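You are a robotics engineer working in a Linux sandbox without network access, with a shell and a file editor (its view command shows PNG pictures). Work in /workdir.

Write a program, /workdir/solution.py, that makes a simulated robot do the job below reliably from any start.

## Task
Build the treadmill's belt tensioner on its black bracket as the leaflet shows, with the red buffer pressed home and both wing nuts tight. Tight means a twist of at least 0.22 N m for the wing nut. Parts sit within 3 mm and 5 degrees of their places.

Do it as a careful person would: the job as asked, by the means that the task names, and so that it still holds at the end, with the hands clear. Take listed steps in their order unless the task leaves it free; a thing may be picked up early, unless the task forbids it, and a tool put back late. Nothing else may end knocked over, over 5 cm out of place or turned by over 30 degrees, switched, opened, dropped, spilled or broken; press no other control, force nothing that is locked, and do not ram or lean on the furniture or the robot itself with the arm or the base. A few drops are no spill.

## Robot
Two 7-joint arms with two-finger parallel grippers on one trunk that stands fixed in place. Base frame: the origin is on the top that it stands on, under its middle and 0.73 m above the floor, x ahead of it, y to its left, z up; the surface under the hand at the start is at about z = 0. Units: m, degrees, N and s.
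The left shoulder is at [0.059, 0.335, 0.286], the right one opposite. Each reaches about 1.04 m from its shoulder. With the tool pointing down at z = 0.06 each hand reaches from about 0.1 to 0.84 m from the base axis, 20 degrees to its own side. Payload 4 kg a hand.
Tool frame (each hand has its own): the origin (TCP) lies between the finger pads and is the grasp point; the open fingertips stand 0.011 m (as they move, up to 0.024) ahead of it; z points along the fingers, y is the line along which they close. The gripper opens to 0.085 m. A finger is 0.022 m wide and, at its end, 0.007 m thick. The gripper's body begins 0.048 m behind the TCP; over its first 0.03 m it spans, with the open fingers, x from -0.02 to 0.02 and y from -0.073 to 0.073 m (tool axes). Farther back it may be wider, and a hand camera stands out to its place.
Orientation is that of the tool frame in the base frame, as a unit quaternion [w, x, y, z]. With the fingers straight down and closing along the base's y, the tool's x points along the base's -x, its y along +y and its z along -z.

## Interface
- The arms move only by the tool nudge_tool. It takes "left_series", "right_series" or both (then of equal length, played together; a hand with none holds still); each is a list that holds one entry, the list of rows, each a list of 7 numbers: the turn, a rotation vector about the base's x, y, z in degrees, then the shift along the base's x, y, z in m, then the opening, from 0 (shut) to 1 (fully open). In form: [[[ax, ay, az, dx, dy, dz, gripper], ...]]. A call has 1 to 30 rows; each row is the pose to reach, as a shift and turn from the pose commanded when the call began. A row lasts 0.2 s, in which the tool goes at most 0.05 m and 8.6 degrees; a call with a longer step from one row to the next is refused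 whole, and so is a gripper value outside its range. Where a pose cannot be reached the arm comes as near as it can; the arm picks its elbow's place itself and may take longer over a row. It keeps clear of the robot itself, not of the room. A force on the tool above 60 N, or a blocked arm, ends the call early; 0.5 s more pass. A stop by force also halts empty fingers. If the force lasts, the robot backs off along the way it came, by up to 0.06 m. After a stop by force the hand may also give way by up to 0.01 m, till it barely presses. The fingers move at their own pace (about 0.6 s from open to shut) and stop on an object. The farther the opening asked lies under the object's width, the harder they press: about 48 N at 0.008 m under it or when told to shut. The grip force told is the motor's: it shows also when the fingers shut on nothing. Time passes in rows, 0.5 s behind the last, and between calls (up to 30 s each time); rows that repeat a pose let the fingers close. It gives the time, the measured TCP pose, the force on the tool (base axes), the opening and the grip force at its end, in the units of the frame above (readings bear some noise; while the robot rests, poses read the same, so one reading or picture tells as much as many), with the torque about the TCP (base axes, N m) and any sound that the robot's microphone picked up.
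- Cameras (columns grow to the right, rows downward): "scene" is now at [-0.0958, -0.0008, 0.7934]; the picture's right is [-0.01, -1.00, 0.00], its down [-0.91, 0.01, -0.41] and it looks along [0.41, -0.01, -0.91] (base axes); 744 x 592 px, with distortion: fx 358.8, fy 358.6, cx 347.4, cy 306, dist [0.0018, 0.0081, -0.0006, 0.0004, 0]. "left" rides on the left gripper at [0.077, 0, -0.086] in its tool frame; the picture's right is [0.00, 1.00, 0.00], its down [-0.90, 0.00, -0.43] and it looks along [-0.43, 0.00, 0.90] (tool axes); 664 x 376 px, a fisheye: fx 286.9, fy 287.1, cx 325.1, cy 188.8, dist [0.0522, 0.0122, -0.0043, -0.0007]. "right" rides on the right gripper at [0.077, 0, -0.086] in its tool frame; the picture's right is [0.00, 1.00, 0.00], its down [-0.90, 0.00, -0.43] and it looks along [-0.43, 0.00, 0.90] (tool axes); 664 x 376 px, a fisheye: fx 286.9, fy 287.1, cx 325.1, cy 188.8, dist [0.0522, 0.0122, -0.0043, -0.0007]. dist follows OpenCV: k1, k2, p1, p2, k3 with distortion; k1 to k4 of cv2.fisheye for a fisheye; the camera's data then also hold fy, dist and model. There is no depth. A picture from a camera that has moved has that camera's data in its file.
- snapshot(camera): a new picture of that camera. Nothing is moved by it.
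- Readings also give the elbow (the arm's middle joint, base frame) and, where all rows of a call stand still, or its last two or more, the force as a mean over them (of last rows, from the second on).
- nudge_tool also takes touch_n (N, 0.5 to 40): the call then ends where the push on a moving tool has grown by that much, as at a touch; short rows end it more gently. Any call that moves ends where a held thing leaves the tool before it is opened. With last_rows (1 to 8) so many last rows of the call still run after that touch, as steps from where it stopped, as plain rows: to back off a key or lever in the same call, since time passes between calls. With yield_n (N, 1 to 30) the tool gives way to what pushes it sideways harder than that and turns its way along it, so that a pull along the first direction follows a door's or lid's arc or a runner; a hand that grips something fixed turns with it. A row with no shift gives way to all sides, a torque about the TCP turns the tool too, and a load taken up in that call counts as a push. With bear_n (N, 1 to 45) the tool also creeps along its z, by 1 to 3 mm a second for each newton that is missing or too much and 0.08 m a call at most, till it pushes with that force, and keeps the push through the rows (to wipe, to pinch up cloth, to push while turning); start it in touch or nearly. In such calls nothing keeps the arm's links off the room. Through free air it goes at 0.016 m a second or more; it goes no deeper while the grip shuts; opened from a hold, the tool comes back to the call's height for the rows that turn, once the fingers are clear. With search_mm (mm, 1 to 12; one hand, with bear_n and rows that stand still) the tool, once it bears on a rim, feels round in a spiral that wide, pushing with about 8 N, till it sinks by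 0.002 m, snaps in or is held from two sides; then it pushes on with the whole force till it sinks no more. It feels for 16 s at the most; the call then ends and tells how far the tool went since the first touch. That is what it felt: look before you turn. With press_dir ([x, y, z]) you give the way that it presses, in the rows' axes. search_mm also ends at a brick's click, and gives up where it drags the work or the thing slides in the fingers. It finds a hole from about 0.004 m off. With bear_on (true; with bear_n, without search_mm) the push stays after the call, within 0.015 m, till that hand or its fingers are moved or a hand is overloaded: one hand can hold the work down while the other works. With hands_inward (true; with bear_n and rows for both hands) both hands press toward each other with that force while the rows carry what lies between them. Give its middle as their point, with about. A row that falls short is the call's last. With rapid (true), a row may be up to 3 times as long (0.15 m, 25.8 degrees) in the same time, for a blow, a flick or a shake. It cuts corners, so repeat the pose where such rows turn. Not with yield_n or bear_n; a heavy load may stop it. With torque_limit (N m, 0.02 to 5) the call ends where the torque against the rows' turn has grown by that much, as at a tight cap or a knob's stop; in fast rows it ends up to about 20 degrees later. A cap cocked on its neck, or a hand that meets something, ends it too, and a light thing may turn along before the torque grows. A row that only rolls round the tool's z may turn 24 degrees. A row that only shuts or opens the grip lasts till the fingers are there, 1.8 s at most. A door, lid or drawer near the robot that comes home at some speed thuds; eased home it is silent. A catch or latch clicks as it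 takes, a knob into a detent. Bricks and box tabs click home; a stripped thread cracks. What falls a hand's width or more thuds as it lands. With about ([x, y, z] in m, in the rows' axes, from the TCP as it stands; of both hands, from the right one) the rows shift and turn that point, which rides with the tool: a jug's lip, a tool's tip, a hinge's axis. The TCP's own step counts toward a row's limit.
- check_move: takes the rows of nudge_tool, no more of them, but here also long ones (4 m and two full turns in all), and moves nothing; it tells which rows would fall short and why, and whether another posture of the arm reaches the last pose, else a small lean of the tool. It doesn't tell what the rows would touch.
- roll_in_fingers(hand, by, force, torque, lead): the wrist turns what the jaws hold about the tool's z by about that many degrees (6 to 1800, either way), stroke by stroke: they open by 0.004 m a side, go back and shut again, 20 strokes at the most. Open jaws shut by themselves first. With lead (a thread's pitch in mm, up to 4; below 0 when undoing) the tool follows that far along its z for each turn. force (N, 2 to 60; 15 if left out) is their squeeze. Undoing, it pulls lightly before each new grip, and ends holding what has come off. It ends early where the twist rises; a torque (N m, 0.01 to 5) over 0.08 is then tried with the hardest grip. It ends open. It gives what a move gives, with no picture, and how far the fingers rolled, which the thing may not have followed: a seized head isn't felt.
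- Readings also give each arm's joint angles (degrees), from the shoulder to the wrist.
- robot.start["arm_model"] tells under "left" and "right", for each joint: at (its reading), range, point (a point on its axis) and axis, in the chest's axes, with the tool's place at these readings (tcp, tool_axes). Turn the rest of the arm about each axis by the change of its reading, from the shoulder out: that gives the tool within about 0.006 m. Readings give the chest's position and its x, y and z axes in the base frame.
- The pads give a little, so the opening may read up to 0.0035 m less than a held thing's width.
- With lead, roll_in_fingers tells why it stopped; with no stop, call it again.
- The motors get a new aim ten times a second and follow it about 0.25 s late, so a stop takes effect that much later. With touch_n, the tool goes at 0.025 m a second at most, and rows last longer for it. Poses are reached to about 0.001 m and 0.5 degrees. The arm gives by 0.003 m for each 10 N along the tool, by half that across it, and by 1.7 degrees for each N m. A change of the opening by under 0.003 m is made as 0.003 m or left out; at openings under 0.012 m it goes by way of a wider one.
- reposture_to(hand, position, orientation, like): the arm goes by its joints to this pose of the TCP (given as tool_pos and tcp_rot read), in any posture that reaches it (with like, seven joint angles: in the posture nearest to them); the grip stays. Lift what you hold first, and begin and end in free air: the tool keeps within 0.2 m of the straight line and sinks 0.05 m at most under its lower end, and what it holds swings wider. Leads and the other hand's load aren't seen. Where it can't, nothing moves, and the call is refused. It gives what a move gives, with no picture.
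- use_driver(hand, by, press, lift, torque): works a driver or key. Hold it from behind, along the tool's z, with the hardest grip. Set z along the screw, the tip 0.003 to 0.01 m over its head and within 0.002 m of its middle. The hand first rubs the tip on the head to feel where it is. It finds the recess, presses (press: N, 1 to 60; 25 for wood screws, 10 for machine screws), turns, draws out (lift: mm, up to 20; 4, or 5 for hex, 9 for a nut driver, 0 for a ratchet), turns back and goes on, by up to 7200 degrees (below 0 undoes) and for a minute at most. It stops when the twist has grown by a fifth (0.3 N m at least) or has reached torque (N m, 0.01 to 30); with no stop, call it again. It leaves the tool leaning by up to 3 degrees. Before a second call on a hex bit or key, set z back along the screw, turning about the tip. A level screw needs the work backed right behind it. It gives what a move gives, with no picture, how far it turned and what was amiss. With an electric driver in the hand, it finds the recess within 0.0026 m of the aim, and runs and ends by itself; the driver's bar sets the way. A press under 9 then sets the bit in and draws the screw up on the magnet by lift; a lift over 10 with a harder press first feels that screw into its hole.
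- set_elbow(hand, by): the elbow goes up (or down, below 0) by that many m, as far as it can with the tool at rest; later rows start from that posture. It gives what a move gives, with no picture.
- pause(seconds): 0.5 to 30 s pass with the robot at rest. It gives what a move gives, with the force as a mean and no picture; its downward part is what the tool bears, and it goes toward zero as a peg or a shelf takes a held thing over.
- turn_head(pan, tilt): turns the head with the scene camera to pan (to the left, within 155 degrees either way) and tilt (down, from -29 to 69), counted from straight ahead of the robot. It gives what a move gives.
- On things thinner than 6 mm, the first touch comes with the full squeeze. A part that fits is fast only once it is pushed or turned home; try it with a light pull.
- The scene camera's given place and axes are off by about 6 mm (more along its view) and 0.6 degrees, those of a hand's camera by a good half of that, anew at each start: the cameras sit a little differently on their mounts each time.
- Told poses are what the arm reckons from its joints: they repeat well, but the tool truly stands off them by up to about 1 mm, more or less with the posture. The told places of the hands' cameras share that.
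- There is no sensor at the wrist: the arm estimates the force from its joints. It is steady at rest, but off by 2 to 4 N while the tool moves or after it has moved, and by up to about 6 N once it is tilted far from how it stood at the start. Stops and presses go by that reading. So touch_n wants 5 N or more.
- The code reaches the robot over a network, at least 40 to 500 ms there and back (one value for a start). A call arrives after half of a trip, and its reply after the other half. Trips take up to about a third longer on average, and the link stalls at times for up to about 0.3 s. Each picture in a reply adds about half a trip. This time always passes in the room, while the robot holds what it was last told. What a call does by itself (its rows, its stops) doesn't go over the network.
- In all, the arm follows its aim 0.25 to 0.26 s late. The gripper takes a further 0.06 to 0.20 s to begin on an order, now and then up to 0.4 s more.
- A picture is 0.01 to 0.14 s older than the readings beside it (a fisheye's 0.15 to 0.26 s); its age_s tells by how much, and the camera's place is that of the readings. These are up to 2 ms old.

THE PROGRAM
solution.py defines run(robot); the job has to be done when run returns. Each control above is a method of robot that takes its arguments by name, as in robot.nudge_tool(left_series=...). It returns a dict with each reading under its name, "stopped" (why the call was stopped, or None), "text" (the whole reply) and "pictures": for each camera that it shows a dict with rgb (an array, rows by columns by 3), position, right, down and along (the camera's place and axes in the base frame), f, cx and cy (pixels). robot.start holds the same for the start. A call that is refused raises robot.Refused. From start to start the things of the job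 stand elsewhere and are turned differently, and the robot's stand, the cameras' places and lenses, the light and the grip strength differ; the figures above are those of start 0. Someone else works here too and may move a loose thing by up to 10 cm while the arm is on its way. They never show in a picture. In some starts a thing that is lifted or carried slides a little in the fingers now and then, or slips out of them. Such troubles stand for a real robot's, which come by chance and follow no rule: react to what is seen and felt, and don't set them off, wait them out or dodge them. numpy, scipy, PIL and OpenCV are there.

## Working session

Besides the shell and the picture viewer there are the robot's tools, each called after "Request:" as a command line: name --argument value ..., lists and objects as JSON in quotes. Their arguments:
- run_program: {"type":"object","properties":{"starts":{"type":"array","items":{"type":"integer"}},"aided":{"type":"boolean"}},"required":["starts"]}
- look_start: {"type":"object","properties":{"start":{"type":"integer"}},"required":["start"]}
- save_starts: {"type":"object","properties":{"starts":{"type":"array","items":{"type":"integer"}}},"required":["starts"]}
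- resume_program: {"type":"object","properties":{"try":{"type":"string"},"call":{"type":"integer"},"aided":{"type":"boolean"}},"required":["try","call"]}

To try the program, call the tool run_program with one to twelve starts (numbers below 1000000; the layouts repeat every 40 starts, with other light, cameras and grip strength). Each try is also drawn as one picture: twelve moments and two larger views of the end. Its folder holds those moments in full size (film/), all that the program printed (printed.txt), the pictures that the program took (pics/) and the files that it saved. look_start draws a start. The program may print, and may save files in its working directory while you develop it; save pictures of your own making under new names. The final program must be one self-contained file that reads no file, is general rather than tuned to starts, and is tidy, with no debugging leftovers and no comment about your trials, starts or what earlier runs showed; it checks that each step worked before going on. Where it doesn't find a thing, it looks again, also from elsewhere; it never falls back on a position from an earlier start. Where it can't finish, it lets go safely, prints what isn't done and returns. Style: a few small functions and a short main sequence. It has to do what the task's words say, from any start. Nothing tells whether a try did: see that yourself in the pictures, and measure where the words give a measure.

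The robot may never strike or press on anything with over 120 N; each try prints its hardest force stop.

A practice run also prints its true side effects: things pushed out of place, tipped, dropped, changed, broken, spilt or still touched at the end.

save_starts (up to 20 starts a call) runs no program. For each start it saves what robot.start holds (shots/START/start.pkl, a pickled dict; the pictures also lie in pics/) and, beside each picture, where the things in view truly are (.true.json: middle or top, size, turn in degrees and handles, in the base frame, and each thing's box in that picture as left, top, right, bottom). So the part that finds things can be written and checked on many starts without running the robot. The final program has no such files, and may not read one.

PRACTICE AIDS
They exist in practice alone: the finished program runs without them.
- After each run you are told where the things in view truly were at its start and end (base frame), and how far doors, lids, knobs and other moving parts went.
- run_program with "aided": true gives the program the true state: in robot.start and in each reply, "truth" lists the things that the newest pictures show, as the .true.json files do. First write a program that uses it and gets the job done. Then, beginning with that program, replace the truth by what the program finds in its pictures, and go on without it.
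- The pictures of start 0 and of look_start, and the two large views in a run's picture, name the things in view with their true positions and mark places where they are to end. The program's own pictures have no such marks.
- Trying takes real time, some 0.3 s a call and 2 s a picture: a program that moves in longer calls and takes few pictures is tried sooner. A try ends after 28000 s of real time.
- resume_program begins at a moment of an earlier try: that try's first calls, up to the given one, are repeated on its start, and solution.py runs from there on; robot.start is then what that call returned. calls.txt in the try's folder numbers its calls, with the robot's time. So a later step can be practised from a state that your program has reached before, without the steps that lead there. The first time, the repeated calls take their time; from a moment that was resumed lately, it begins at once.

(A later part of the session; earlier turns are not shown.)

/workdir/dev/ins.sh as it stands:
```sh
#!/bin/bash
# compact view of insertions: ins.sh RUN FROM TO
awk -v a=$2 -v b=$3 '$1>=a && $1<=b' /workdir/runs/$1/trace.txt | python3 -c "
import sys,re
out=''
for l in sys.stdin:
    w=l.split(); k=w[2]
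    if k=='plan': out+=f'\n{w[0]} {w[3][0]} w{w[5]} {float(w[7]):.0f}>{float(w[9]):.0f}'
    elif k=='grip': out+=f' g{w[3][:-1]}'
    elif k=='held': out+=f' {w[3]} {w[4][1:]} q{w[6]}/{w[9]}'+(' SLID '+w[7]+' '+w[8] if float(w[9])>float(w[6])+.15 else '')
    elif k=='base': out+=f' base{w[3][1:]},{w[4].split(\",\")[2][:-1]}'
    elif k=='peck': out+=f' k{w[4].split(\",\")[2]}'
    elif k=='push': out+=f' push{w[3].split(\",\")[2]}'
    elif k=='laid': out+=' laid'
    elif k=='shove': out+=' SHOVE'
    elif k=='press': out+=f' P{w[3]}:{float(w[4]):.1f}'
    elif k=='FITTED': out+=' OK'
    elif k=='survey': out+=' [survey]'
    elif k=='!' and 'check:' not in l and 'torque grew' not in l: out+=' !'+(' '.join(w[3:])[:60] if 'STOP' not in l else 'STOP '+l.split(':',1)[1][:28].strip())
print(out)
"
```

Request:
run_program --starts '[82,87,94,108,119,103,90,100,85,97,111,116]' --aided true

```text
start 82: the program ran to its end; ended at 824 s after 409 calls; force stops 0; side effects: none; picture: runs/020_start82/film.png
truly, at the start (base frame, m): pivot bush middle [0.122, 0.01, 0.011], turned -103.0 degrees; swing arm middle [0.302, 0.349, 0.046], turned -144.0 degrees; thick washer middle [0.38, 0.2, 0.019], turned -90.0 degrees; axle spacer middle [0.243, -0.11, 0.015], turned -101.0 degrees; ball bearing middle [0.22, -0.17, 0.022], turned -90.0 degrees; idler pulley middle [0.099, -0.138, 0.014], turned 43.0 degrees; ball bearing middle [0.385, -0.17, 0.022], turned -90.0 degrees; thick washer middle [0.38, -0.095, 0.019], turned -90.0 degrees; belt guide middle [0.133, -0.242, 0.009], turned 35.0 degrees; stop buffer middle [0.171, 0.284, 0.016], turned -107.0 degrees; wing nut middle [0.37, 0.095, 0.019], turned -90.0 degrees; wing nut middle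 [0.419, -0.023, 0.017], turned 178.0 degrees; tensioner leaflet middle [0.6, 0.25, 0.133], turned -90.0 degrees; tensioner parts board middle [0.335, 0.05, 0.011], turned -90.0 degrees; peg middle [0.59, -0.25, 0.008], turned -6.0 degrees; tensioner bracket middle [0.25, 0.05, 0.035], turned -90.0 degrees
truly, at the end (base frame, m): pivot bush middle [0.122, 0.01, 0.011], turned -103.0 degrees; swing arm middle [0.302, 0.349, 0.046], turned -144.0 degrees; thick washer middle [0.38, 0.2, 0.019], turned -90.0 degrees; axle spacer middle [0.243, -0.11, 0.015], turned -101.0 degrees; ball bearing middle [0.22, -0.17, 0.022], turned -90.0 degrees; idler pulley middle [0.099, -0.138, 0.014], turned 43.0 degrees; ball bearing middle [0.385, -0.17, 0.022], turned -90.0 degrees; thick washer middle [0.38, -0.095, 0.019], turned -90.0 degrees; belt guide middle [0.25, -0.033, 0.048], turned 90.0 degrees; stop buffer middle [0.171, 0.284, 0.016], turned -108.0 degrees; wing nut middle [0.37, 0.095, 0.019], turned -90.0 degrees; wing nut middle [0.42, 0.049, 0.019], turned -178.0 degrees; serviette middle [0.09, -0.723, 0.017], its own corners [[0.093, -0.654, 0.003], [0.021, -0.71, 0.001], [0.07, -0.859, 0.001], [0.17, -0.72, 0.001]], 34% lying open; teal t-shirt middle [0.532, -0.628, 0.022], its own corners (two of the hem, then the upper outer ends) [[0.574, -0.648, 0.001], [0.539, -0.614, 0.022], [0.616, -0.695, 0.003], [0.564, -0.554, 0.001]], the middle of its top edge [0.432, -0.706, 0.004], 24% lying open
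30 guide: the bracket is not to be seen
171 guide: the guide is no longer where it was
295 nut: the fingers did not get hold of the nut
308 nut: the fingers did not get hold of the nut
320 nut: the nut could not be taken as it lay
383 nut: the nut could not be taken as it lay
409 Not done: bush, buffer, arm, washer, spacer, bearing, pulley, bearing, washer

start 87: the program ran to its end; ended at 439 s after 229 calls; force stops 0; side effects: none; picture: runs/020_start87/film.png
truly, at the start (base frame, m): pivot bush middle [0.245, 0.133, 0.02], turned -49.0 degrees; swing arm middle [0.238, 0.249, 0.046], turned 16.0 degrees; thick washer middle [0.38, 0.1, 0.019], turned -90.0 degrees; axle spacer middle [0.134, -0.089, 0.006], turned -110.0 degrees; ball bearing middle [0.22, -0.27, 0.022], turned -90.0 degrees; idler pulley middle [0.311, -0.232, 0.023], turned 10.0 degrees; ball bearing middle [0.385, -0.27, 0.022], turned -90.0 degrees; thick washer middle [0.38, -0.195, 0.019], turned -90.0 degrees; belt guide middle [0.216, -0.405, 0.014], turned -81.0 degrees; stop buffer middle [0.181, 0.182, 0.021], turned -132.0 degrees; wing nut middle [0.449, 0.042, 0.017], turned -21.0 degrees; wing nut middle [0.391, -0.069, 0.017], turned -22.0 degrees; tensioner leaflet middle [0.6, 0.15, 0.133], turned -90.0 degrees; peg tin middle [0.61, -0.26, 0.02], turned -90.0 degrees; peg middle [0.59, -0.35, 0.008], turned -6.0 degrees; peg middle [0.595, -0.405, 0.008], turned 5.0 degrees
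truly, at the end (base frame, m): pivot bush middle [0.245, 0.133, 0.02], turned -49.0 degrees; swing arm middle [0.238, 0.249, 0.046], turned 16.0 degrees; thick washer middle [0.38, 0.1, 0.019], turned -90.0 degrees; axle spacer middle [0.134, -0.089, 0.006], turned -110.0 degrees; ball bearing middle [0.22, -0.27, 0.022], turned -90.0 degrees; idler pulley middle [0.311, -0.232, 0.023], turned 10.0 degrees; ball bearing middle [0.385, -0.27, 0.022], turned -90.0 degrees; thick washer middle [0.38, -0.195, 0.019], turned -90.0 degrees; belt guide middle [0.25, -0.133, 0.048], turned -90.0 degrees; stop buffer middle [0.181, 0.182, 0.021], turned -132.0 degrees; wing nut middle [0.4, 0.0, 0.019], turned 28.0 degrees; wing nut middle [0.416, -0.103, 0.019], turned -139.0 degrees; teal t-shirt middle [0.532, -0.728, 0.022], its own corners (two of the hem, then the upper outer ends) [[0.574, -0.748, 0.001], [0.539, -0.714, 0.022], [0.616, -0.795, 0.003], [0.564, -0.654, 0.001]], the middle of its top edge [0.432, -0.806, 0.004], 24% lying open; serviette middle [0.09, -0.823, 0.017], its own corners [[0.093, -0.754, 0.003], [0.021, -0.81, 0.001], [0.07, -0.959, 0.001], [0.17, -0.82, 0.001]], 34% lying open
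40 guide: the guide is no longer where it was
133 nut: the fingers did not get hold of the nut
171 nut: the left hand was stopped on its way
229 Not done: bush, buffer, arm, washer, spacer, bearing, pulley, bearing, washer

start 94: the program ran to its end; ended at 520 s after 279 calls; force stops 0; side effects: none; picture: runs/020_start94/film.png
truly, at the start (base frame, m): pivot bush middle [0.178, 0.223, 0.017], turned -159.0 degrees; swing arm middle [0.31, 0.155, 0.054], turned -170.0 degrees; thick washer middle [0.38, 0.05, 0.019], turned -90.0 degrees; axle spacer middle [0.163, -0.017, 0.008], turned 91.0 degrees; ball bearing middle [0.22, -0.32, 0.022], turned -90.0 degrees; idler pulley middle [0.292, -0.3, 0.023], turned 135.0 degrees; ball bearing middle [0.385, -0.32, 0.022], turned -90.0 degrees; thick washer middle [0.38, -0.245, 0.019], turned -90.0 degrees; belt guide middle [0.208, -0.451, 0.009], turned -121.0 degrees; stop buffer middle [0.155, 0.063, 0.012], turned 51.0 degrees; wing nut middle [0.325, -0.076, 0.017], turned 70.0 degrees; wing nut middle [0.447, -0.316, 0.017], turned -127.0 degrees; tensioner leaflet middle [0.6, 0.1, 0.133], turned -90.0 degrees; tensioner parts board middle [0.335, -0.1, 0.011], turned -90.0 degrees; peg tin middle [0.61, -0.31, 0.02], turned -90.0 degrees; peg middle [0.59, -0.4, 0.008], turned -6.0 degrees
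truly, at the end (base frame, m): pivot bush middle [0.178, 0.223, 0.017], turned -159.0 degrees; swing arm middle [0.31, 0.155, 0.054], turned -170.0 degrees; thick washer middle [0.38, 0.05, 0.019], turned -90.0 degrees; axle spacer middle [0.163, -0.017, 0.008], turned 91.0 degrees; ball bearing middle [0.22, -0.32, 0.022], turned -90.0 degrees; idler pulley middle [0.292, -0.3, 0.023], turned 135.0 degrees; ball bearing middle [0.385, -0.32, 0.022], turned -90.0 degrees; thick washer middle [0.38, -0.245, 0.019], turned -90.0 degrees; belt guide middle [0.251, -0.183, 0.048], turned -90.0 degrees; stop buffer middle [0.155, 0.063, 0.012], turned 51.0 degrees; wing nut middle [0.38, -0.092, 0.019], turned 28.0 degrees; wing nut middle [0.42, -0.141, 0.019], turned 160.0 degrees; teal t-shirt middle [0.532, -0.778, 0.022], its own corners (two of the hem, then the upper outer ends) [[0.574, -0.798, 0.001], [0.539, -0.764, 0.022], [0.616, -0.845, 0.003], [0.564, -0.704, 0.001]], the middle of its top edge [0.432, -0.856, 0.004], 24% lying open; serviette middle [0.09, -0.873, 0.017], its own corners [[0.093, -0.804, 0.003], [0.021, -0.86, 0.001], [0.07, -1.009, 0.001], [0.17, -0.87, 0.001]], 34% lying open
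164 nut: the right hand was stopped on its way
204 nut: the nut could not be taken as it lay
214 nut: the nut could not be taken as it lay
279 Not done: bush, buffer, arm, washer, spacer, bearing, pulley, bearing, washer

start 108: the program ran to its end; ended at 597 s after 208 calls; force stops 0; side effects: none; picture: runs/020_start108/film.png
truly, at the start (base frame, m): pivot bush middle [0.207, 0.262, 0.02], turned 129.0 degrees; swing arm middle [0.297, 0.193, 0.053], turned -90.0 degrees; thick washer middle [0.38, 0.1, 0.019], turned -90.0 degrees; axle spacer middle [0.124, -0.034, 0.006], turned -105.0 degrees; ball bearing middle [0.22, -0.27, 0.022], turned -90.0 degrees; idler pulley middle [0.101, -0.131, 0.014], turned 38.0 degrees; ball bearing middle [0.385, -0.27, 0.022], turned -90.0 degrees; thick washer middle [0.38, -0.195, 0.019], turned -90.0 degrees; belt guide middle [0.132, -0.238, 0.009], turned 135.0 degrees; stop buffer middle [0.28, 0.088, 0.021], turned 10.0 degrees; wing nut middle [0.476, 0.086, 0.017], turned 84.0 degrees; wing nut middle [0.438, -0.1, 0.017], turned 100.0 degrees; tensioner leaflet middle [0.603, 0.124, 0.133], turned -90.0 degrees; tensioner parts board middle [0.335, -0.05, 0.011], turned -90.0 degrees; peg tin middle [0.61, -0.26, 0.02], turned -90.0 degrees; tensioner bracket middle [0.25, -0.05, 0.035], turned -90.0 degrees
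truly, at the end (base frame, m): pivot bush middle [0.207, 0.262, 0.02], turned 129.0 degrees; swing arm middle [0.297, 0.193, 0.053], turned -90.0 degrees; thick washer middle [0.38, 0.1, 0.019], turned -90.0 degrees; axle spacer middle [0.124, -0.034, 0.006], turned -105.0 degrees; ball bearing middle [0.22, -0.27, 0.022], turned -90.0 degrees; idler pulley middle [0.101, -0.131, 0.014], turned 38.0 degrees; ball bearing middle [0.385, -0.27, 0.022], turned -90.0 degrees; thick washer middle [0.38, -0.195, 0.019], turned -90.0 degrees; belt guide middle [0.4, -0.025, 0.018], turned 174.0 degrees; stop buffer middle [0.28, 0.088, 0.021], turned 10.0 degrees; wing nut middle [0.476, 0.086, 0.017], turned 84.0 degrees; wing nut middle [0.438, -0.1, 0.017], turned 100.0 degrees; teal t-shirt middle [0.532, -0.728, 0.022], its own corners (two of the hem, then the upper outer ends) [[0.574, -0.748, 0.001], [0.539, -0.714, 0.022], [0.616, -0.795, 0.003], [0.564, -0.654, 0.001]], the middle of its top edge [0.432, -0.806, 0.004], 24% lying open; serviette middle [0.09, -0.823, 0.017], its own corners [[0.093, -0.754, 0.003], [0.021, -0.81, 0.001], [0.07, -0.959, 0.001], [0.17, -0.82, 0.001]], 34% lying open
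44 guide: the guide could not be taken as it lay
58 guide: the guide could not be taken as it lay
208 Not done: guide, nut, nut, bush, buffer, arm, washer, spacer, bearing, pulley, bearing, washer

start 119: the program ran to its end; ended at 1380 s after 603 calls; force stops 0; side effects: none; picture: runs/020_start119/film.png
truly, at the start (base frame, m): swing arm middle [0.21, 0.185, 0.044], turned -91.0 degrees; thick washer middle [0.38, 0.0, 0.019], turned -90.0 degrees; axle spacer middle [0.161, -0.204, 0.006], turned -104.0 degrees; ball bearing middle [0.22, -0.37, 0.022], turned -90.0 degrees; idler pulley middle [0.3, -0.32, 0.023], turned -90.0 degrees; ball bearing middle [0.385, -0.37, 0.022], turned -90.0 degrees; thick washer middle [0.38, -0.295, 0.019], turned -90.0 degrees; belt guide middle [0.097, -0.456, 0.031], turned 151.0 degrees; stop buffer middle [0.167, -0.014, 0.012], turned -11.0 degrees; wing nut middle [0.35, -0.123, 0.017], turned -41.0 degrees; wing nut middle [0.446, -0.283, 0.017], turned -156.0 degrees; tensioner leaflet middle [0.6, 0.05, 0.133], turned -90.0 degrees; peg middle [0.595, -0.505, 0.008], turned 5.0 degrees; teal t-shirt middle [0.532, -0.828, 0.022], its own corners (two of the hem, then the upper outer ends) [[0.574, -0.848, 0.001], [0.539, -0.814, 0.022], [0.616, -0.895, 0.003], [0.564, -0.754, 0.001]], the middle of its top edge [0.432, -0.906, 0.004], 24% lying open; peg middle [0.59, -0.45, 0.008], turned -6.0 degrees; tensioner parts board middle [0.335, -0.15, 0.011], turned -90.0 degrees
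truly, at the end (base frame, m): pivot bush middle [0.05, 0.072, 0.011], turned -17.0 degrees; swing arm middle [0.209, 0.185, 0.044], turned -91.0 degrees; thick washer middle [0.38, 0.0, 0.019], turned -90.0 degrees; axle spacer middle [0.161, -0.204, 0.006], turned -104.0 degrees; ball bearing middle [0.22, -0.37, 0.022], turned -90.0 degrees; idler pulley middle [0.3, -0.32, 0.023], turned -90.0 degrees; ball bearing middle [0.385, -0.37, 0.022], turned -90.0 degrees; thick washer middle [0.38, -0.295, 0.019], turned -90.0 degrees; belt guide middle [0.25, -0.233, 0.048], turned -90.0 degrees; stop buffer middle [0.167, -0.014, 0.012], turned -11.0 degrees; wing nut middle [0.378, -0.15, 0.019], turned 176.0 degrees; wing nut middle [0.51, -0.316, 0.007], turned 124.0 degrees; teal t-shirt middle [0.532, -0.828, 0.022], its own corners (two of the hem, then the upper outer ends) [[0.574, -0.848, 0.001], [0.539, -0.814, 0.022], [0.616, -0.895, 0.003], [0.564, -0.754, 0.001]], the middle of its top edge [0.432, -0.906, 0.004], 24% lying open
69 guide: the left hand was stopped on its way
180 nut: the left hand was stopped on its way
223 nut: the fingers did not get hold of the nut
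238 nut: the fingers did not get hold of the nut
276 nut: the right hand was stopped on its way
304 nut: no nut is to be seen
332 nut: no nut is to be seen
451 nut: the nut is no longer where it was
484 nut: the nut is no longer where it was
603 Not done: nut, bush, buffer, arm, washer, spacer, bearing, pulley, bearing, washer

start 103: the program ran to its end; ended at 525 s after 239 calls; force stops 0; side effects: none; picture: runs/020_start103/film.png
truly, at the start (base frame, m): pivot bush middle [0.235, 0.49, 0.02], turned 92.0 degrees; swing arm middle [0.125, 0.474, 0.042], turned 26.0 degrees; thick washer middle [0.38, 0.4, 0.019], turned -90.0 degrees; axle spacer middle [0.17, 0.266, 0.01], turned -2.0 degrees; ball bearing middle [0.22, 0.03, 0.022], turned -90.0 degrees; idler pulley middle [0.1, 0.197, 0.014], turned -105.0 degrees; ball bearing middle [0.385, 0.03, 0.022], turned -90.0 degrees; thick washer middle [0.38, 0.105, 0.019], turned -90.0 degrees; belt guide middle [0.103, 0.036, 0.031], turned 9.0 degrees; stop buffer middle [0.291, 0.466, 0.021], turned 23.0 degrees; wing nut middle [0.344, 0.473, 0.017], turned 133.0 degrees; wing nut middle [0.459, 0.207, 0.017], turned -108.0 degrees; tensioner leaflet middle [0.6, 0.45, 0.133], turned -90.0 degrees; peg middle [0.59, -0.05, 0.008], turned -6.0 degrees; peg tin middle [0.61, 0.04, 0.02], turned -90.0 degrees; tensioner parts board middle [0.335, 0.25, 0.011], turned -90.0 degrees
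truly, at the end (base frame, m): pivot bush middle [0.235, 0.49, 0.02], turned 92.0 degrees; swing arm middle [0.125, 0.474, 0.042], turned 26.0 degrees; thick washer middle [0.38, 0.4, 0.019], turned -90.0 degrees; axle spacer middle [0.17, 0.266, 0.01], turned -2.0 degrees; ball bearing middle [0.22, 0.03, 0.022], turned -90.0 degrees; idler pulley middle [0.1, 0.197, 0.014], turned -105.0 degrees; ball bearing middle [0.385, 0.03, 0.022], turned -90.0 degrees; thick washer middle [0.38, 0.105, 0.019], turned -90.0 degrees; belt guide middle [0.25, 0.167, 0.048], turned -90.0 degrees; stop buffer middle [0.291, 0.466, 0.021], turned 24.0 degrees; wing nut middle [0.382, 0.222, 0.019], turned -29.0 degrees; wing nut middle [0.382, 0.17, 0.019], turned 170.0 degrees; serviette middle [0.09, -0.523, 0.017], its own corners [[0.093, -0.454, 0.003], [0.021, -0.51, 0.001], [0.07, -0.659, 0.001], [0.17, -0.52, 0.001]], 34% lying open
78 nut: the nut could not be taken as it lay
117 nut: the fingers did not get hold of the nut
130 nut: the fingers did not get hold of the nut
142 nut: the nut could not be taken as it lay
239 Not done: bush, buffer, arm, washer, spacer, bearing, pulley, bearing, washer

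start 90: the program ran to its end; ended at 324 s after 176 calls; force stops 0; side effects: none; picture: runs/020_start90/film.png
truly, at the start (base frame, m): pivot bush middle [0.108, 0.058, 0.011], turned -82.0 degrees; swing arm middle [0.227, 0.22, 0.05], turned -54.0 degrees; thick washer middle [0.33, 0.15, 0.019], turned -90.0 degrees; axle spacer middle [0.118, -0.02, 0.006], turned -161.0 degrees; ball bearing middle [0.17, -0.22, 0.022], turned -90.0 degrees; idler pulley middle [0.249, -0.187, 0.023], turned 113.0 degrees; ball bearing middle [0.335, -0.22, 0.022], turned -90.0 degrees; thick washer middle [0.33, -0.145, 0.019], turned -90.0 degrees; belt guide middle [0.023, -0.202, 0.031], turned -168.0 degrees; stop buffer middle [0.135, 0.252, 0.021], turned -45.0 degrees; wing nut middle [0.352, 0.093, 0.017], turned -164.0 degrees; wing nut middle [0.343, -0.095, 0.017], turned -36.0 degrees; tensioner leaflet middle [0.55, 0.2, 0.133], turned -90.0 degrees; peg tin middle [0.56, -0.21, 0.02], turned -90.0 degrees; peg middle [0.54, -0.3, 0.008], turned -6.0 degrees; peg middle [0.545, -0.355, 0.008], turned 5.0 degrees
truly, at the end (base frame, m): pivot bush middle [0.108, 0.058, 0.011], turned -82.0 degrees; swing arm middle [0.227, 0.22, 0.05], turned -54.0 degrees; thick washer middle [0.33, 0.15, 0.019], turned -90.0 degrees; axle spacer middle [0.118, -0.02, 0.006], turned -161.0 degrees; ball bearing middle [0.17, -0.22, 0.022], turned -90.0 degrees; idler pulley middle [0.249, -0.187, 0.023], turned 113.0 degrees; ball bearing middle [0.335, -0.22, 0.022], turned -90.0 degrees; thick washer middle [0.33, -0.145, 0.019], turned -90.0 degrees; belt guide middle [0.199, -0.083, 0.048], turned 90.0 degrees; stop buffer middle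 [0.135, 0.252, 0.021], turned -45.0 degrees; wing nut middle [0.35, 0.093, 0.017], turned -164.0 degrees; wing nut middle [0.351, -0.009, 0.019], turned 12.0 degrees; teal t-shirt middle [0.482, -0.678, 0.022], its own corners (two of the hem, then the upper outer ends) [[0.524, -0.698, 0.001], [0.489, -0.664, 0.022], [0.566, -0.745, 0.003], [0.514, -0.604, 0.001]], the middle of its top edge [0.382, -0.756, 0.004], 24% lying open; serviette middle [0.04, -0.773, 0.017], its own corners [[0.043, -0.704, 0.003], [-0.029, -0.76, 0.001], [0.02, -0.909, 0.001], [0.12, -0.77, 0.001]], 34% lying open
86 nut: the nut could not be taken as it lay
119 nut: the nut could not be taken as it lay
176 Not done: nut, bush, buffer, arm, washer, spacer, bearing, pulley, bearing, washer

start 100: the program ran to its end; ended at 296 s after 137 calls; force stops 0; side effects: none; picture: runs/020_start100/film.png
truly, at the start (base frame, m): pivot bush middle [0.143, 0.083, 0.02], turned -14.0 degrees; swing arm middle [0.268, 0.188, 0.05], turned -166.0 degrees; thick washer middle [0.33, 0.1, 0.019], turned -90.0 degrees; axle spacer middle [0.131, -0.177, 0.015], turned -73.0 degrees; ball bearing middle [0.17, -0.27, 0.022], turned -90.0 degrees; idler pulley middle [0.051, -0.122, 0.014], turned -23.0 degrees; ball bearing middle [0.335, -0.27, 0.022], turned -90.0 degrees; thick washer middle [0.33, -0.195, 0.019], turned -90.0 degrees; belt guide middle [0.189, -0.362, 0.04], turned -72.0 degrees; stop buffer middle [0.008, 0.149, 0.012], turned -20.0 degrees; wing nut middle [0.43, -0.039, 0.017], turned -87.0 degrees; wing nut middle [0.373, -0.063, 0.017], turned -88.0 degrees; tensioner leaflet middle [0.55, 0.15, 0.133], turned -90.0 degrees; peg middle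 [0.545, -0.405, 0.008], turned 5.0 degrees; peg middle [0.54, -0.35, 0.008], turned -6.0 degrees; peg tin middle [0.56, -0.26, 0.02], turned -90.0 degrees
truly, at the end (base frame, m): pivot bush middle [0.143, 0.083, 0.02], turned -14.0 degrees; swing arm middle [0.268, 0.188, 0.05], turned -166.0 degrees; thick washer middle [0.33, 0.1, 0.019], turned -90.0 degrees; axle spacer middle [0.131, -0.177, 0.015], turned -73.0 degrees; ball bearing middle [0.17, -0.27, 0.022], turned -90.0 degrees; idler pulley middle [0.051, -0.122, 0.014], turned -23.0 degrees; ball bearing middle [0.335, -0.27, 0.022], turned -90.0 degrees; thick washer middle [0.33, -0.195, 0.019], turned -90.0 degrees; belt guide middle [0.2, -0.133, 0.048], turned -90.0 degrees; stop buffer middle [0.008, 0.149, 0.012], turned -20.0 degrees; wing nut middle [0.37, -0.039, 0.019], turned 23.0 degrees; wing nut middle [0.351, -0.1, 0.019], turned 21.0 degrees; teal t-shirt middle [0.482, -0.728, 0.022], its own corners (two of the hem, then the upper outer ends) [[0.524, -0.748, 0.001], [0.489, -0.714, 0.022], [0.566, -0.795, 0.003], [0.514, -0.654, 0.001]], the middle of its top edge [0.382, -0.806, 0.004], 24% lying open; serviette middle [0.04, -0.823, 0.017], its own corners [[0.043, -0.754, 0.003], [-0.029, -0.81, 0.001], [0.02, -0.959, 0.001], [0.12, -0.82, 0.001]], 34% lying open
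137 Not done: bush, buffer, arm, washer, spacer, bearing, pulley, bearing, washer

start 85: the program ran to its end; ended at 385 s after 217 calls; force stops 0; side effects: none; picture: runs/020_start85/film.png
truly, at the start (base frame, m): pivot bush middle [0.15, 0.224, 0.011], turned 84.0 degrees; swing arm middle [0.248, 0.106, 0.046], turned 77.0 degrees; thick washer middle [0.38, 0.05, 0.019], turned -90.0 degrees; axle spacer middle [0.288, -0.256, 0.015], turned -61.0 degrees; ball bearing middle [0.22, -0.32, 0.022], turned -90.0 degrees; idler pulley middle [0.106, -0.077, 0.014], turned -129.0 degrees; ball bearing middle [0.385, -0.32, 0.022], turned -90.0 degrees; thick washer middle [0.38, -0.245, 0.019], turned -90.0 degrees; belt guide middle [0.182, -0.381, 0.04], turned -128.0 degrees; stop buffer middle [0.077, 0.076, 0.012], turned -2.0 degrees; wing nut middle [0.433, -0.003, 0.017], turned 58.0 degrees; wing nut middle [0.457, -0.312, 0.017], turned 107.0 degrees; tensioner leaflet middle [0.602, 0.127, 0.133], turned -90.0 degrees; tensioner parts board middle [0.335, -0.1, 0.011], turned -90.0 degrees; peg tin middle [0.61, -0.31, 0.02], turned -90.0 degrees; tensioner bracket middle [0.25, -0.1, 0.035], turned -90.0 degrees
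truly, at the end (base frame, m): pivot bush middle [0.15, 0.224, 0.011], turned 84.0 degrees; swing arm middle [0.248, 0.106, 0.046], turned 77.0 degrees; thick washer middle [0.38, 0.05, 0.019], turned -90.0 degrees; axle spacer middle [0.288, -0.256, 0.015], turned -61.0 degrees; ball bearing middle [0.22, -0.32, 0.022], turned -90.0 degrees; idler pulley middle [0.106, -0.077, 0.014], turned -129.0 degrees; ball bearing middle [0.385, -0.32, 0.022], turned -90.0 degrees; thick washer middle [0.38, -0.245, 0.019], turned -90.0 degrees; belt guide middle [0.25, -0.183, 0.048], turned -90.0 degrees; stop buffer middle [0.077, 0.076, 0.012], turned -2.0 degrees; wing nut middle [0.375, -0.091, 0.019], turned 77.0 degrees; wing nut middle [0.398, -0.15, 0.019], turned 12.0 degrees; teal t-shirt middle [0.532, -0.778, 0.022], its own corners (two of the hem, then the upper outer ends) [[0.574, -0.798, 0.001], [0.539, -0.764, 0.022], [0.616, -0.845, 0.003], [0.564, -0.704, 0.001]], the middle of its top edge [0.432, -0.856, 0.004], 24% lying open; serviette middle [0.09, -0.873, 0.017], its own corners [[0.093, -0.804, 0.003], [0.021, -0.86, 0.001], [0.07, -1.009, 0.001], [0.17, -0.87, 0.001]], 34% lying open
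136 nut: the nut could not be taken as it lay
146 nut: the nut could not be taken as it lay
217 Not done: bush, buffer, arm, washer, spacer, bearing, pulley, bearing, washer

start 97: the program ran to its end; ended at 491 s after 225 calls; force stops 0; side effects: none; picture: runs/020_start97/film.png
truly, at the start (base frame, m): pivot bush middle [0.151, 0.249, 0.011], turned -54.0 degrees; swing arm middle [0.259, 0.384, 0.043], turned -176.0 degrees; thick washer middle [0.38, 0.2, 0.019], turned -90.0 degrees; axle spacer middle [0.132, -0.021, 0.006], turned 165.0 degrees; ball bearing middle [0.22, -0.17, 0.022], turned -90.0 degrees; idler pulley middle [0.15, -0.109, 0.014], turned 37.0 degrees; ball bearing middle [0.385, -0.17, 0.022], turned -90.0 degrees; thick washer middle [0.38, -0.095, 0.019], turned -90.0 degrees; belt guide middle [0.065, -0.159, 0.031], turned 22.0 degrees; stop buffer middle [0.268, 0.256, 0.021], turned -32.0 degrees; wing nut middle [0.334, 0.289, 0.017], turned -99.0 degrees; wing nut middle [0.481, -0.019, 0.017], turned 11.0 degrees; tensioner leaflet middle [0.603, 0.241, 0.133], turned -91.0 degrees; tensioner parts board middle [0.335, 0.05, 0.011], turned -90.0 degrees; tensioner bracket middle [0.25, 0.05, 0.035], turned -90.0 degrees; peg tin middle [0.61, -0.16, 0.02], turned -90.0 degrees
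truly, at the end (base frame, m): pivot bush middle [0.151, 0.249, 0.011], turned -54.0 degrees; swing arm middle [0.259, 0.385, 0.043], turned -176.0 degrees; thick washer middle [0.38, 0.2, 0.019], turned -90.0 degrees; axle spacer middle [0.132, -0.021, 0.006], turned 165.0 degrees; ball bearing middle [0.22, -0.17, 0.022], turned -90.0 degrees; idler pulley middle [0.15, -0.109, 0.014], turned 37.0 degrees; ball bearing middle [0.385, -0.17, 0.022], turned -90.0 degrees; thick washer middle [0.38, -0.095, 0.019], turned -90.0 degrees; belt guide middle [0.25, -0.033, 0.048], turned 90.0 degrees; stop buffer middle [0.268, 0.256, 0.021], turned -32.0 degrees; wing nut middle [0.38, 0.069, 0.019], turned 152.0 degrees; wing nut middle [0.485, -0.013, 0.014], turned -12.0 degrees; serviette middle [0.09, -0.723, 0.017], its own corners [[0.093, -0.654, 0.003], [0.021, -0.71, 0.001], [0.07, -0.859, 0.001], [0.17, -0.72, 0.001]], 34% lying open; teal t-shirt middle [0.532, -0.628, 0.022], its own corners (two of the hem, then the upper outer ends) [[0.574, -0.648, 0.001], [0.539, -0.614, 0.022], [0.616, -0.695, 0.003], [0.564, -0.554, 0.001]], the middle of its top edge [0.432, -0.706, 0.004], 24% lying open
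100 nut: the nut could not be taken as it lay
109 nut: the nut is no longer where it was
147 nut: the nut could not be taken as it lay
152 nut: the nut is no longer where it was
225 Not done: bush, buffer, arm, washer, spacer, bearing, pulley, bearing, washer

start 111: the program ran to its end; ended at 539 s after 283 calls; force stops 0; side effects: none; picture: runs/020_start111/film.png
truly, at the start (base frame, m): pivot bush middle [0.183, 0.033, 0.02], turned -54.0 degrees; swing arm middle [0.157, 0.126, 0.046], turned -146.0 degrees; thick washer middle [0.33, 0.05, 0.019], turned -90.0 degrees; axle spacer middle [0.079, -0.174, 0.006], turned -176.0 degrees; ball bearing middle [0.17, -0.32, 0.022], turned -90.0 degrees; idler pulley middle [0.264, -0.256, 0.023], turned -68.0 degrees; ball bearing middle [0.335, -0.32, 0.022], turned -90.0 degrees; thick washer middle [0.33, -0.245, 0.019], turned -90.0 degrees; belt guide middle [0.169, -0.401, 0.04], turned 64.0 degrees; stop buffer middle [0.104, -0.011, 0.012], turned -143.0 degrees; wing nut middle [0.416, -0.042, 0.017], turned 32.0 degrees; wing nut middle [0.306, -0.386, 0.017], turned 85.0 degrees; tensioner parts board middle [0.285, -0.1, 0.011], turned -90.0 degrees; tensioner leaflet middle [0.55, 0.1, 0.133], turned -90.0 degrees; tensioner bracket middle [0.2, -0.1, 0.035], turned -90.0 degrees; peg middle [0.545, -0.455, 0.008], turned 5.0 degrees
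truly, at the end (base frame, m): pivot bush middle [0.183, 0.033, 0.02], turned -54.0 degrees; swing arm middle [0.157, 0.126, 0.046], turned -146.0 degrees; thick washer middle [0.33, 0.05, 0.019], turned -90.0 degrees; axle spacer middle [0.079, -0.174, 0.006], turned -176.0 degrees; ball bearing middle [0.17, -0.32, 0.022], turned -90.0 degrees; idler pulley middle [0.264, -0.256, 0.023], turned -68.0 degrees; ball bearing middle [0.335, -0.32, 0.022], turned -90.0 degrees; thick washer middle [0.33, -0.245, 0.019], turned -90.0 degrees; belt guide middle [0.2, -0.184, 0.048], turned 90.0 degrees; stop buffer middle [0.104, -0.011, 0.012], turned -143.0 degrees; wing nut middle [0.311, -0.131, 0.019], turned 171.0 degrees; wing nut middle [0.391, -0.102, 0.019], turned -164.0 degrees; teal t-shirt middle [0.482, -0.778, 0.022], its own corners (two of the hem, then the upper outer ends) [[0.524, -0.798, 0.001], [0.489, -0.764, 0.022], [0.566, -0.845, 0.003], [0.514, -0.704, 0.001]], the middle of its top edge [0.382, -0.856, 0.004], 24% lying open
48 guide: the right hand was stopped on its way
141 nut: the fingers did not get hold of the nut
182 nut: the fingers did not get hold of the nut
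194 nut: the nut could not be taken as it lay
223 nut: the left hand was stopped on its way
283 Not done: bush, buffer, arm, washer, spacer, bearing, pulley, bearing, washer

start 116: the program ran to its end; ended at 886 s after 435 calls; force stops 0; side effects: none; picture: runs/020_start116/film.png
truly, at the start (base frame, m): pivot bush middle [0.081, 0.12, 0.011], turned 22.0 degrees; swing arm middle [0.247, 0.285, 0.052], turned -77.0 degrees; thick washer middle [0.33, 0.2, 0.019], turned -90.0 degrees; axle spacer middle [0.116, -0.012, 0.006], turned -154.0 degrees; ball bearing middle [0.17, -0.17, 0.022], turned -90.0 degrees; idler pulley middle [0.25, -0.12, 0.023], turned -90.0 degrees; ball bearing middle [0.335, -0.17, 0.022], turned -90.0 degrees; thick washer middle [0.33, -0.095, 0.019], turned -90.0 degrees; belt guide middle [0.101, -0.209, 0.031], turned -20.0 degrees; stop buffer middle [0.161, 0.313, 0.021], turned -146.0 degrees; wing nut middle [0.417, 0.123, 0.017], turned 44.0 degrees; wing nut middle [0.434, -0.125, 0.017], turned 166.0 degrees; tensioner leaflet middle [0.55, 0.25, 0.133], turned -90.0 degrees; tensioner parts board middle [0.285, 0.05, 0.011], turned -90.0 degrees; tensioner bracket middle [0.2, 0.05, 0.035], turned -90.0 degrees; peg tin middle [0.56, -0.16, 0.02], turned -90.0 degrees
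truly, at the end (base frame, m): pivot bush middle [0.081, 0.12, 0.011], turned 22.0 degrees; swing arm middle [0.247, 0.285, 0.052], turned -77.0 degrees; thick washer middle [0.33, 0.2, 0.019], turned -90.0 degrees; axle spacer middle [0.116, -0.012, 0.006], turned -154.0 degrees; ball bearing middle [0.17, -0.17, 0.022], turned -90.0 degrees; idler pulley middle [0.25, -0.12, 0.023], turned -90.0 degrees; ball bearing middle [0.335, -0.17, 0.022], turned -90.0 degrees; thick washer middle [0.33, -0.095, 0.019], turned -90.0 degrees; belt guide middle [0.2, -0.033, 0.048], turned 90.0 degrees; stop buffer middle [0.161, 0.313, 0.021], turned -146.0 degrees; wing nut middle [0.345, 0.034, 0.019], turned 109.0 degrees; wing nut middle [0.438, -0.11, 0.015], turned 165.0 degrees; teal t-shirt middle [0.482, -0.628, 0.022], its own corners (two of the hem, then the upper outer ends) [[0.524, -0.648, 0.001], [0.489, -0.614, 0.022], [0.566, -0.695, 0.003], [0.514, -0.554, 0.001]], the middle of its top edge [0.382, -0.706, 0.004], 24% lying open; serviette middle [0.04, -0.723, 0.017], its own corners [[0.043, -0.654, 0.003], [-0.029, -0.71, 0.001], [0.02, -0.859, 0.001], [0.12, -0.72, 0.001]], 34% lying open
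141 nut: the nut could not be taken as it lay
148 nut: the nut is no longer where it was
174 nut: no nut is to be seen
202 nut: no nut is to be seen
349 nut: the nut is no longer where it was
435 Not done: nut, bush, buffer, arm, washer, spacer, bearing, pulley, bearing, washer
```

```bash
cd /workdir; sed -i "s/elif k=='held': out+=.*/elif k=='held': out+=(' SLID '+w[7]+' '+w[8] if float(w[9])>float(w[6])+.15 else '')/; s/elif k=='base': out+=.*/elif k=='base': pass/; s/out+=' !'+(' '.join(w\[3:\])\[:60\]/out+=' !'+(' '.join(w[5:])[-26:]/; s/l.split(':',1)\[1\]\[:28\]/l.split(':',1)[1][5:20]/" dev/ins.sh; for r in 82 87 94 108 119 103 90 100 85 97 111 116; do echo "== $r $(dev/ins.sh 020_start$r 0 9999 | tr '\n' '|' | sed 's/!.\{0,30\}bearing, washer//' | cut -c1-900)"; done
```

```text
== 82  !bracket is not to be seen [survey]|67 l w72 40>50 g72.0 laid|89 r w72 30>60 g72.0 laid|110 l w72 40>50 g72.0 SLID <-1.3,0.7,-7.4 0.9,-0.0,0.0> laid|131 r w72 30>60 g72.0 laid|154 l w72 40>50 g72.0 SLID <-19.0,-0.0,-6.7 -0.0,16.0,-0.0> laid ! is no longer where it was [survey]|208 l w72 30>60 g72.0 laid|229 r w72 40>50 g72.0 SLID <0.7,0.1,-3.7 0.2,0.1,0.1> laid|253 r w72 10>10 g72.0 k-1.1 P0:-0.5 OK OK|289 r w39 11>53 g28.1 !id not get hold of the nut|302 r w39 35>63 g30.4 !id not get hold of the nut SHOVE !uld not be taken as it lay|333 l w39 3>3 g38.9 laid|354 r w39 11>53 !STOP held thing left g29.5 !id not get hold of the nut|367 r w39 35>63 g30.4 !id not get hold of the nut SHOVE !uld not be taken as it lay|390 r w39 11>53 g38.9 laid OK |
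== 87  [survey]|39 r w72 39>60 ! is no longer where it was [survey]|77 r w72 40>50 g72.5 SLID <0.8,-1.6,-3.7 -1.5,-0.0,0.1> laid|97 r w72 0>0 g71.9 k-0.7 P0:-0.1 OK|127 l w39 11>53 !STOP held thing left g30.7 !id not get hold of the nut|140 l w39 11>53 g38.9 laid OK|164 l w39 11>53 g38.9 !STOP held thing left !and was stopped on its way [survey]|208 l w39 3>63 g38.9 laid OK |
== 94  [survey]|42 l w72 40>50 g72.1 SLID <-2.2,-0.0,-6.5 -0.1,1.1,-0.3> laid|61 l w72 30>60 g72.1 laid|82 r w72 30>60 g72.1 laid|103 l w72 0>0 g72.1 SLID <-1.5,0.1,-8.3 0.2,-0.8,-0.2> k-0.3 P0:-0.4 OK|131 l w39 3>63 g38.8 laid OK|157 r w39 11>53 g38.8 !STOP held thing left !and was stopped on its way [survey] SHOVE !uld not be taken as it lay SHOVE !uld not be taken as it lay SHOVE !uld not be taken as it lay SHOVE !uld not be taken as it lay|241 r w39 13>13 g38.8 laid|260 r w39 3>63 g38.8 laid OK |
== 108  [survey] SHOVE !uld not be taken as it lay SHOVE !uld not be taken as it lay SHOVE !uld not be taken as it lay SHOVE !uld not be taken as it lay SHOVE !uld not be taken as it lay SHOVE !uld not be taken as it lay SHOVE !uld not be taken as it lay SHOVE !uld not be taken as it lay SHOVE !uld not be taken as it lay SHOVE !uld not be taken as it lay SHOVE !uld not be taken as it lay|194 l w72 0>0 g72.0 laid |
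== 119  [survey]|41 r w72 30>30 g72.2 laid|62 l w72 0>0 g72.2 !STOP held thing left !and was stopped on its way [survey]|107 l w18 49>30 g17.9 SLID <-0.2,7.3,-0.6 -3.3,0.2,-0.3> laid|126 l w18 60>30 g17.9 laid|145 l w72 0>0 g72.2 k-0.6 P0:-0.3 OK|173 l w39 11>53 g38.6 !STOP held thing left !and was stopped on its way [survey]|217 l w39 13>53 !STOP held thing left g30.0 !id not get hold of the nut|232 r w39 12>53 g28.1 !id not get hold of the nut|245 r w39 35>63 g39.8 laid OK|269 r w39 54>43 g39.8 !STOP held thing left !and was stopped on its way [survey] !nut is to be seen [survey] !nut is to be seen [survey] !nut is to be seen [survey] !nut is to be seen [survey] !nut is to be seen [survey] ! is no longer where it was [survey] ! is no longer where it was [survey] !nut is to be seen [survey] ! is no longer where it was [survey] !nut is to be seen [survey] |
== 103  [survey]|39 l w72 10>10 g72.2 k-0.7 P0:-0.3 OK SHOVE !uld not be taken as it lay|85 l w39 7>63 g38.9 SLID <1.3,-4.5,-2.1 -8.9,-1.6,2.5> laid OK|111 r w39 10>53 g30.0 !id not get hold of the nut|124 r w39 11>53 g30.7 !id not get hold of the nut SHOVE !uld not be taken as it lay|151 r w39 12>53 g30.7 !id not get hold of the nut|164 r w39 11>53 !STOP held thing left g29.6 !id not get hold of the nut SHOVE !uld not be taken as it lay|191 r w39 44>53 g28.5 !id not get hold of the nut SHOVE !uld not be taken as it lay|218 r w39 2>63 g38.9 laid OK |
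== 90  [survey]|41 r w18 20>20 g18.0 laid|60 r w18 0>0 g18.0 k-1.7 P0:0.4 OK !uld not be taken as it lay|95 l w39 10>53 g38.7 laid OK !uld not be taken as it lay !uld not be taken as it lay !uld not be taken as it lay !uld not be taken as it lay !uld not be taken as it lay !uld not be taken as it lay !uld not be taken as it lay !uld not be taken as it lay !uld not be taken as it lay !uld not be taken as it lay !uld not be taken as it lay !uld not be taken as it lay |
== 100  [survey]|39 r w18 30>30 g18.1 laid|60 l w72 0>0 g72.0 k-0.6 P0:-0.2 OK|88 l w39 3>63 g38.9 laid OK|118 l w39 9>53 g38.9 laid OK |
== 85  [survey]|39 r w18 20>20 g17.9 laid|58 r w18 0>0 g17.9 k-0.2 P0:0.0 OK|86 r w39 4>4 g38.7 laid|107 l w39 10>53 g38.7 laid OK SHOVE !uld not be taken as it lay SHOVE !uld not be taken as it lay SHOVE !uld not be taken as it lay SHOVE !uld not be taken as it lay|173 r w39 1>1 g38.7 laid|196 l w39 10>53 g38.7 laid OK |
== 97  [survey]|37 l w72 0>0 g71.9 k-0.6 P0:-0.3 OK|67 r w39 10>53 g38.9 laid OK SHOVE !uld not be taken as it lay ! is no longer where it was [survey] SHOVE !uld not be taken as it lay ! is no longer where it was [survey] ! is no longer where it was [survey] !uld not be taken as it lay OK |
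== 111  [survey]|41 r w18 20>20 g18.2 !STOP held thing left !and was stopped on its way [survey]|83 l w72 0>0 g71.9 k21.8 push21.2 P0:0.0 OK|114 r w39 7>7 g38.9 laid|135 l w39 12>53 g30.0 !id not get hold of the nut|150 r w39 9>53 g38.9 laid OK|176 l w39 11>53 g30.0 !id not get hold of the nut SHOVE !uld not be taken as it lay|203 l w39 10>53 !STOP held thing left g30.4 !id not get hold of the nut|216 l w39 4>63 g38.9 !STOP held thing left !and was stopped on its way [survey]|262 r w39 55>43 g39.6 SLID <0.1,-1.3,-3.6 -4.1,0.2,0.2> laid OK |
== 116  [survey]|40 r w18 30>30 g18.0 SLID <-0.1,-4.7,-7.0 -4.7,0.0,-0.1> laid|59 r w72 0>0 g72.0 k-0.7 P0:-0.3 OK|87 r w39 2>2 g38.9 laid|108 l w39 11>53 g38.9 laid OK SHOVE !uld not be taken as it lay ! is no longer where it was [survey] !nut is to be seen [survey] !nut is to be seen [survey] !nut is to be seen [survey] !nut is to be seen [survey] !nut is to be seen [survey] !nut is to be seen [survey] ! is no longer where it was [survey] !nut is to be seen [survey] !nut is to be seen [survey] |
```

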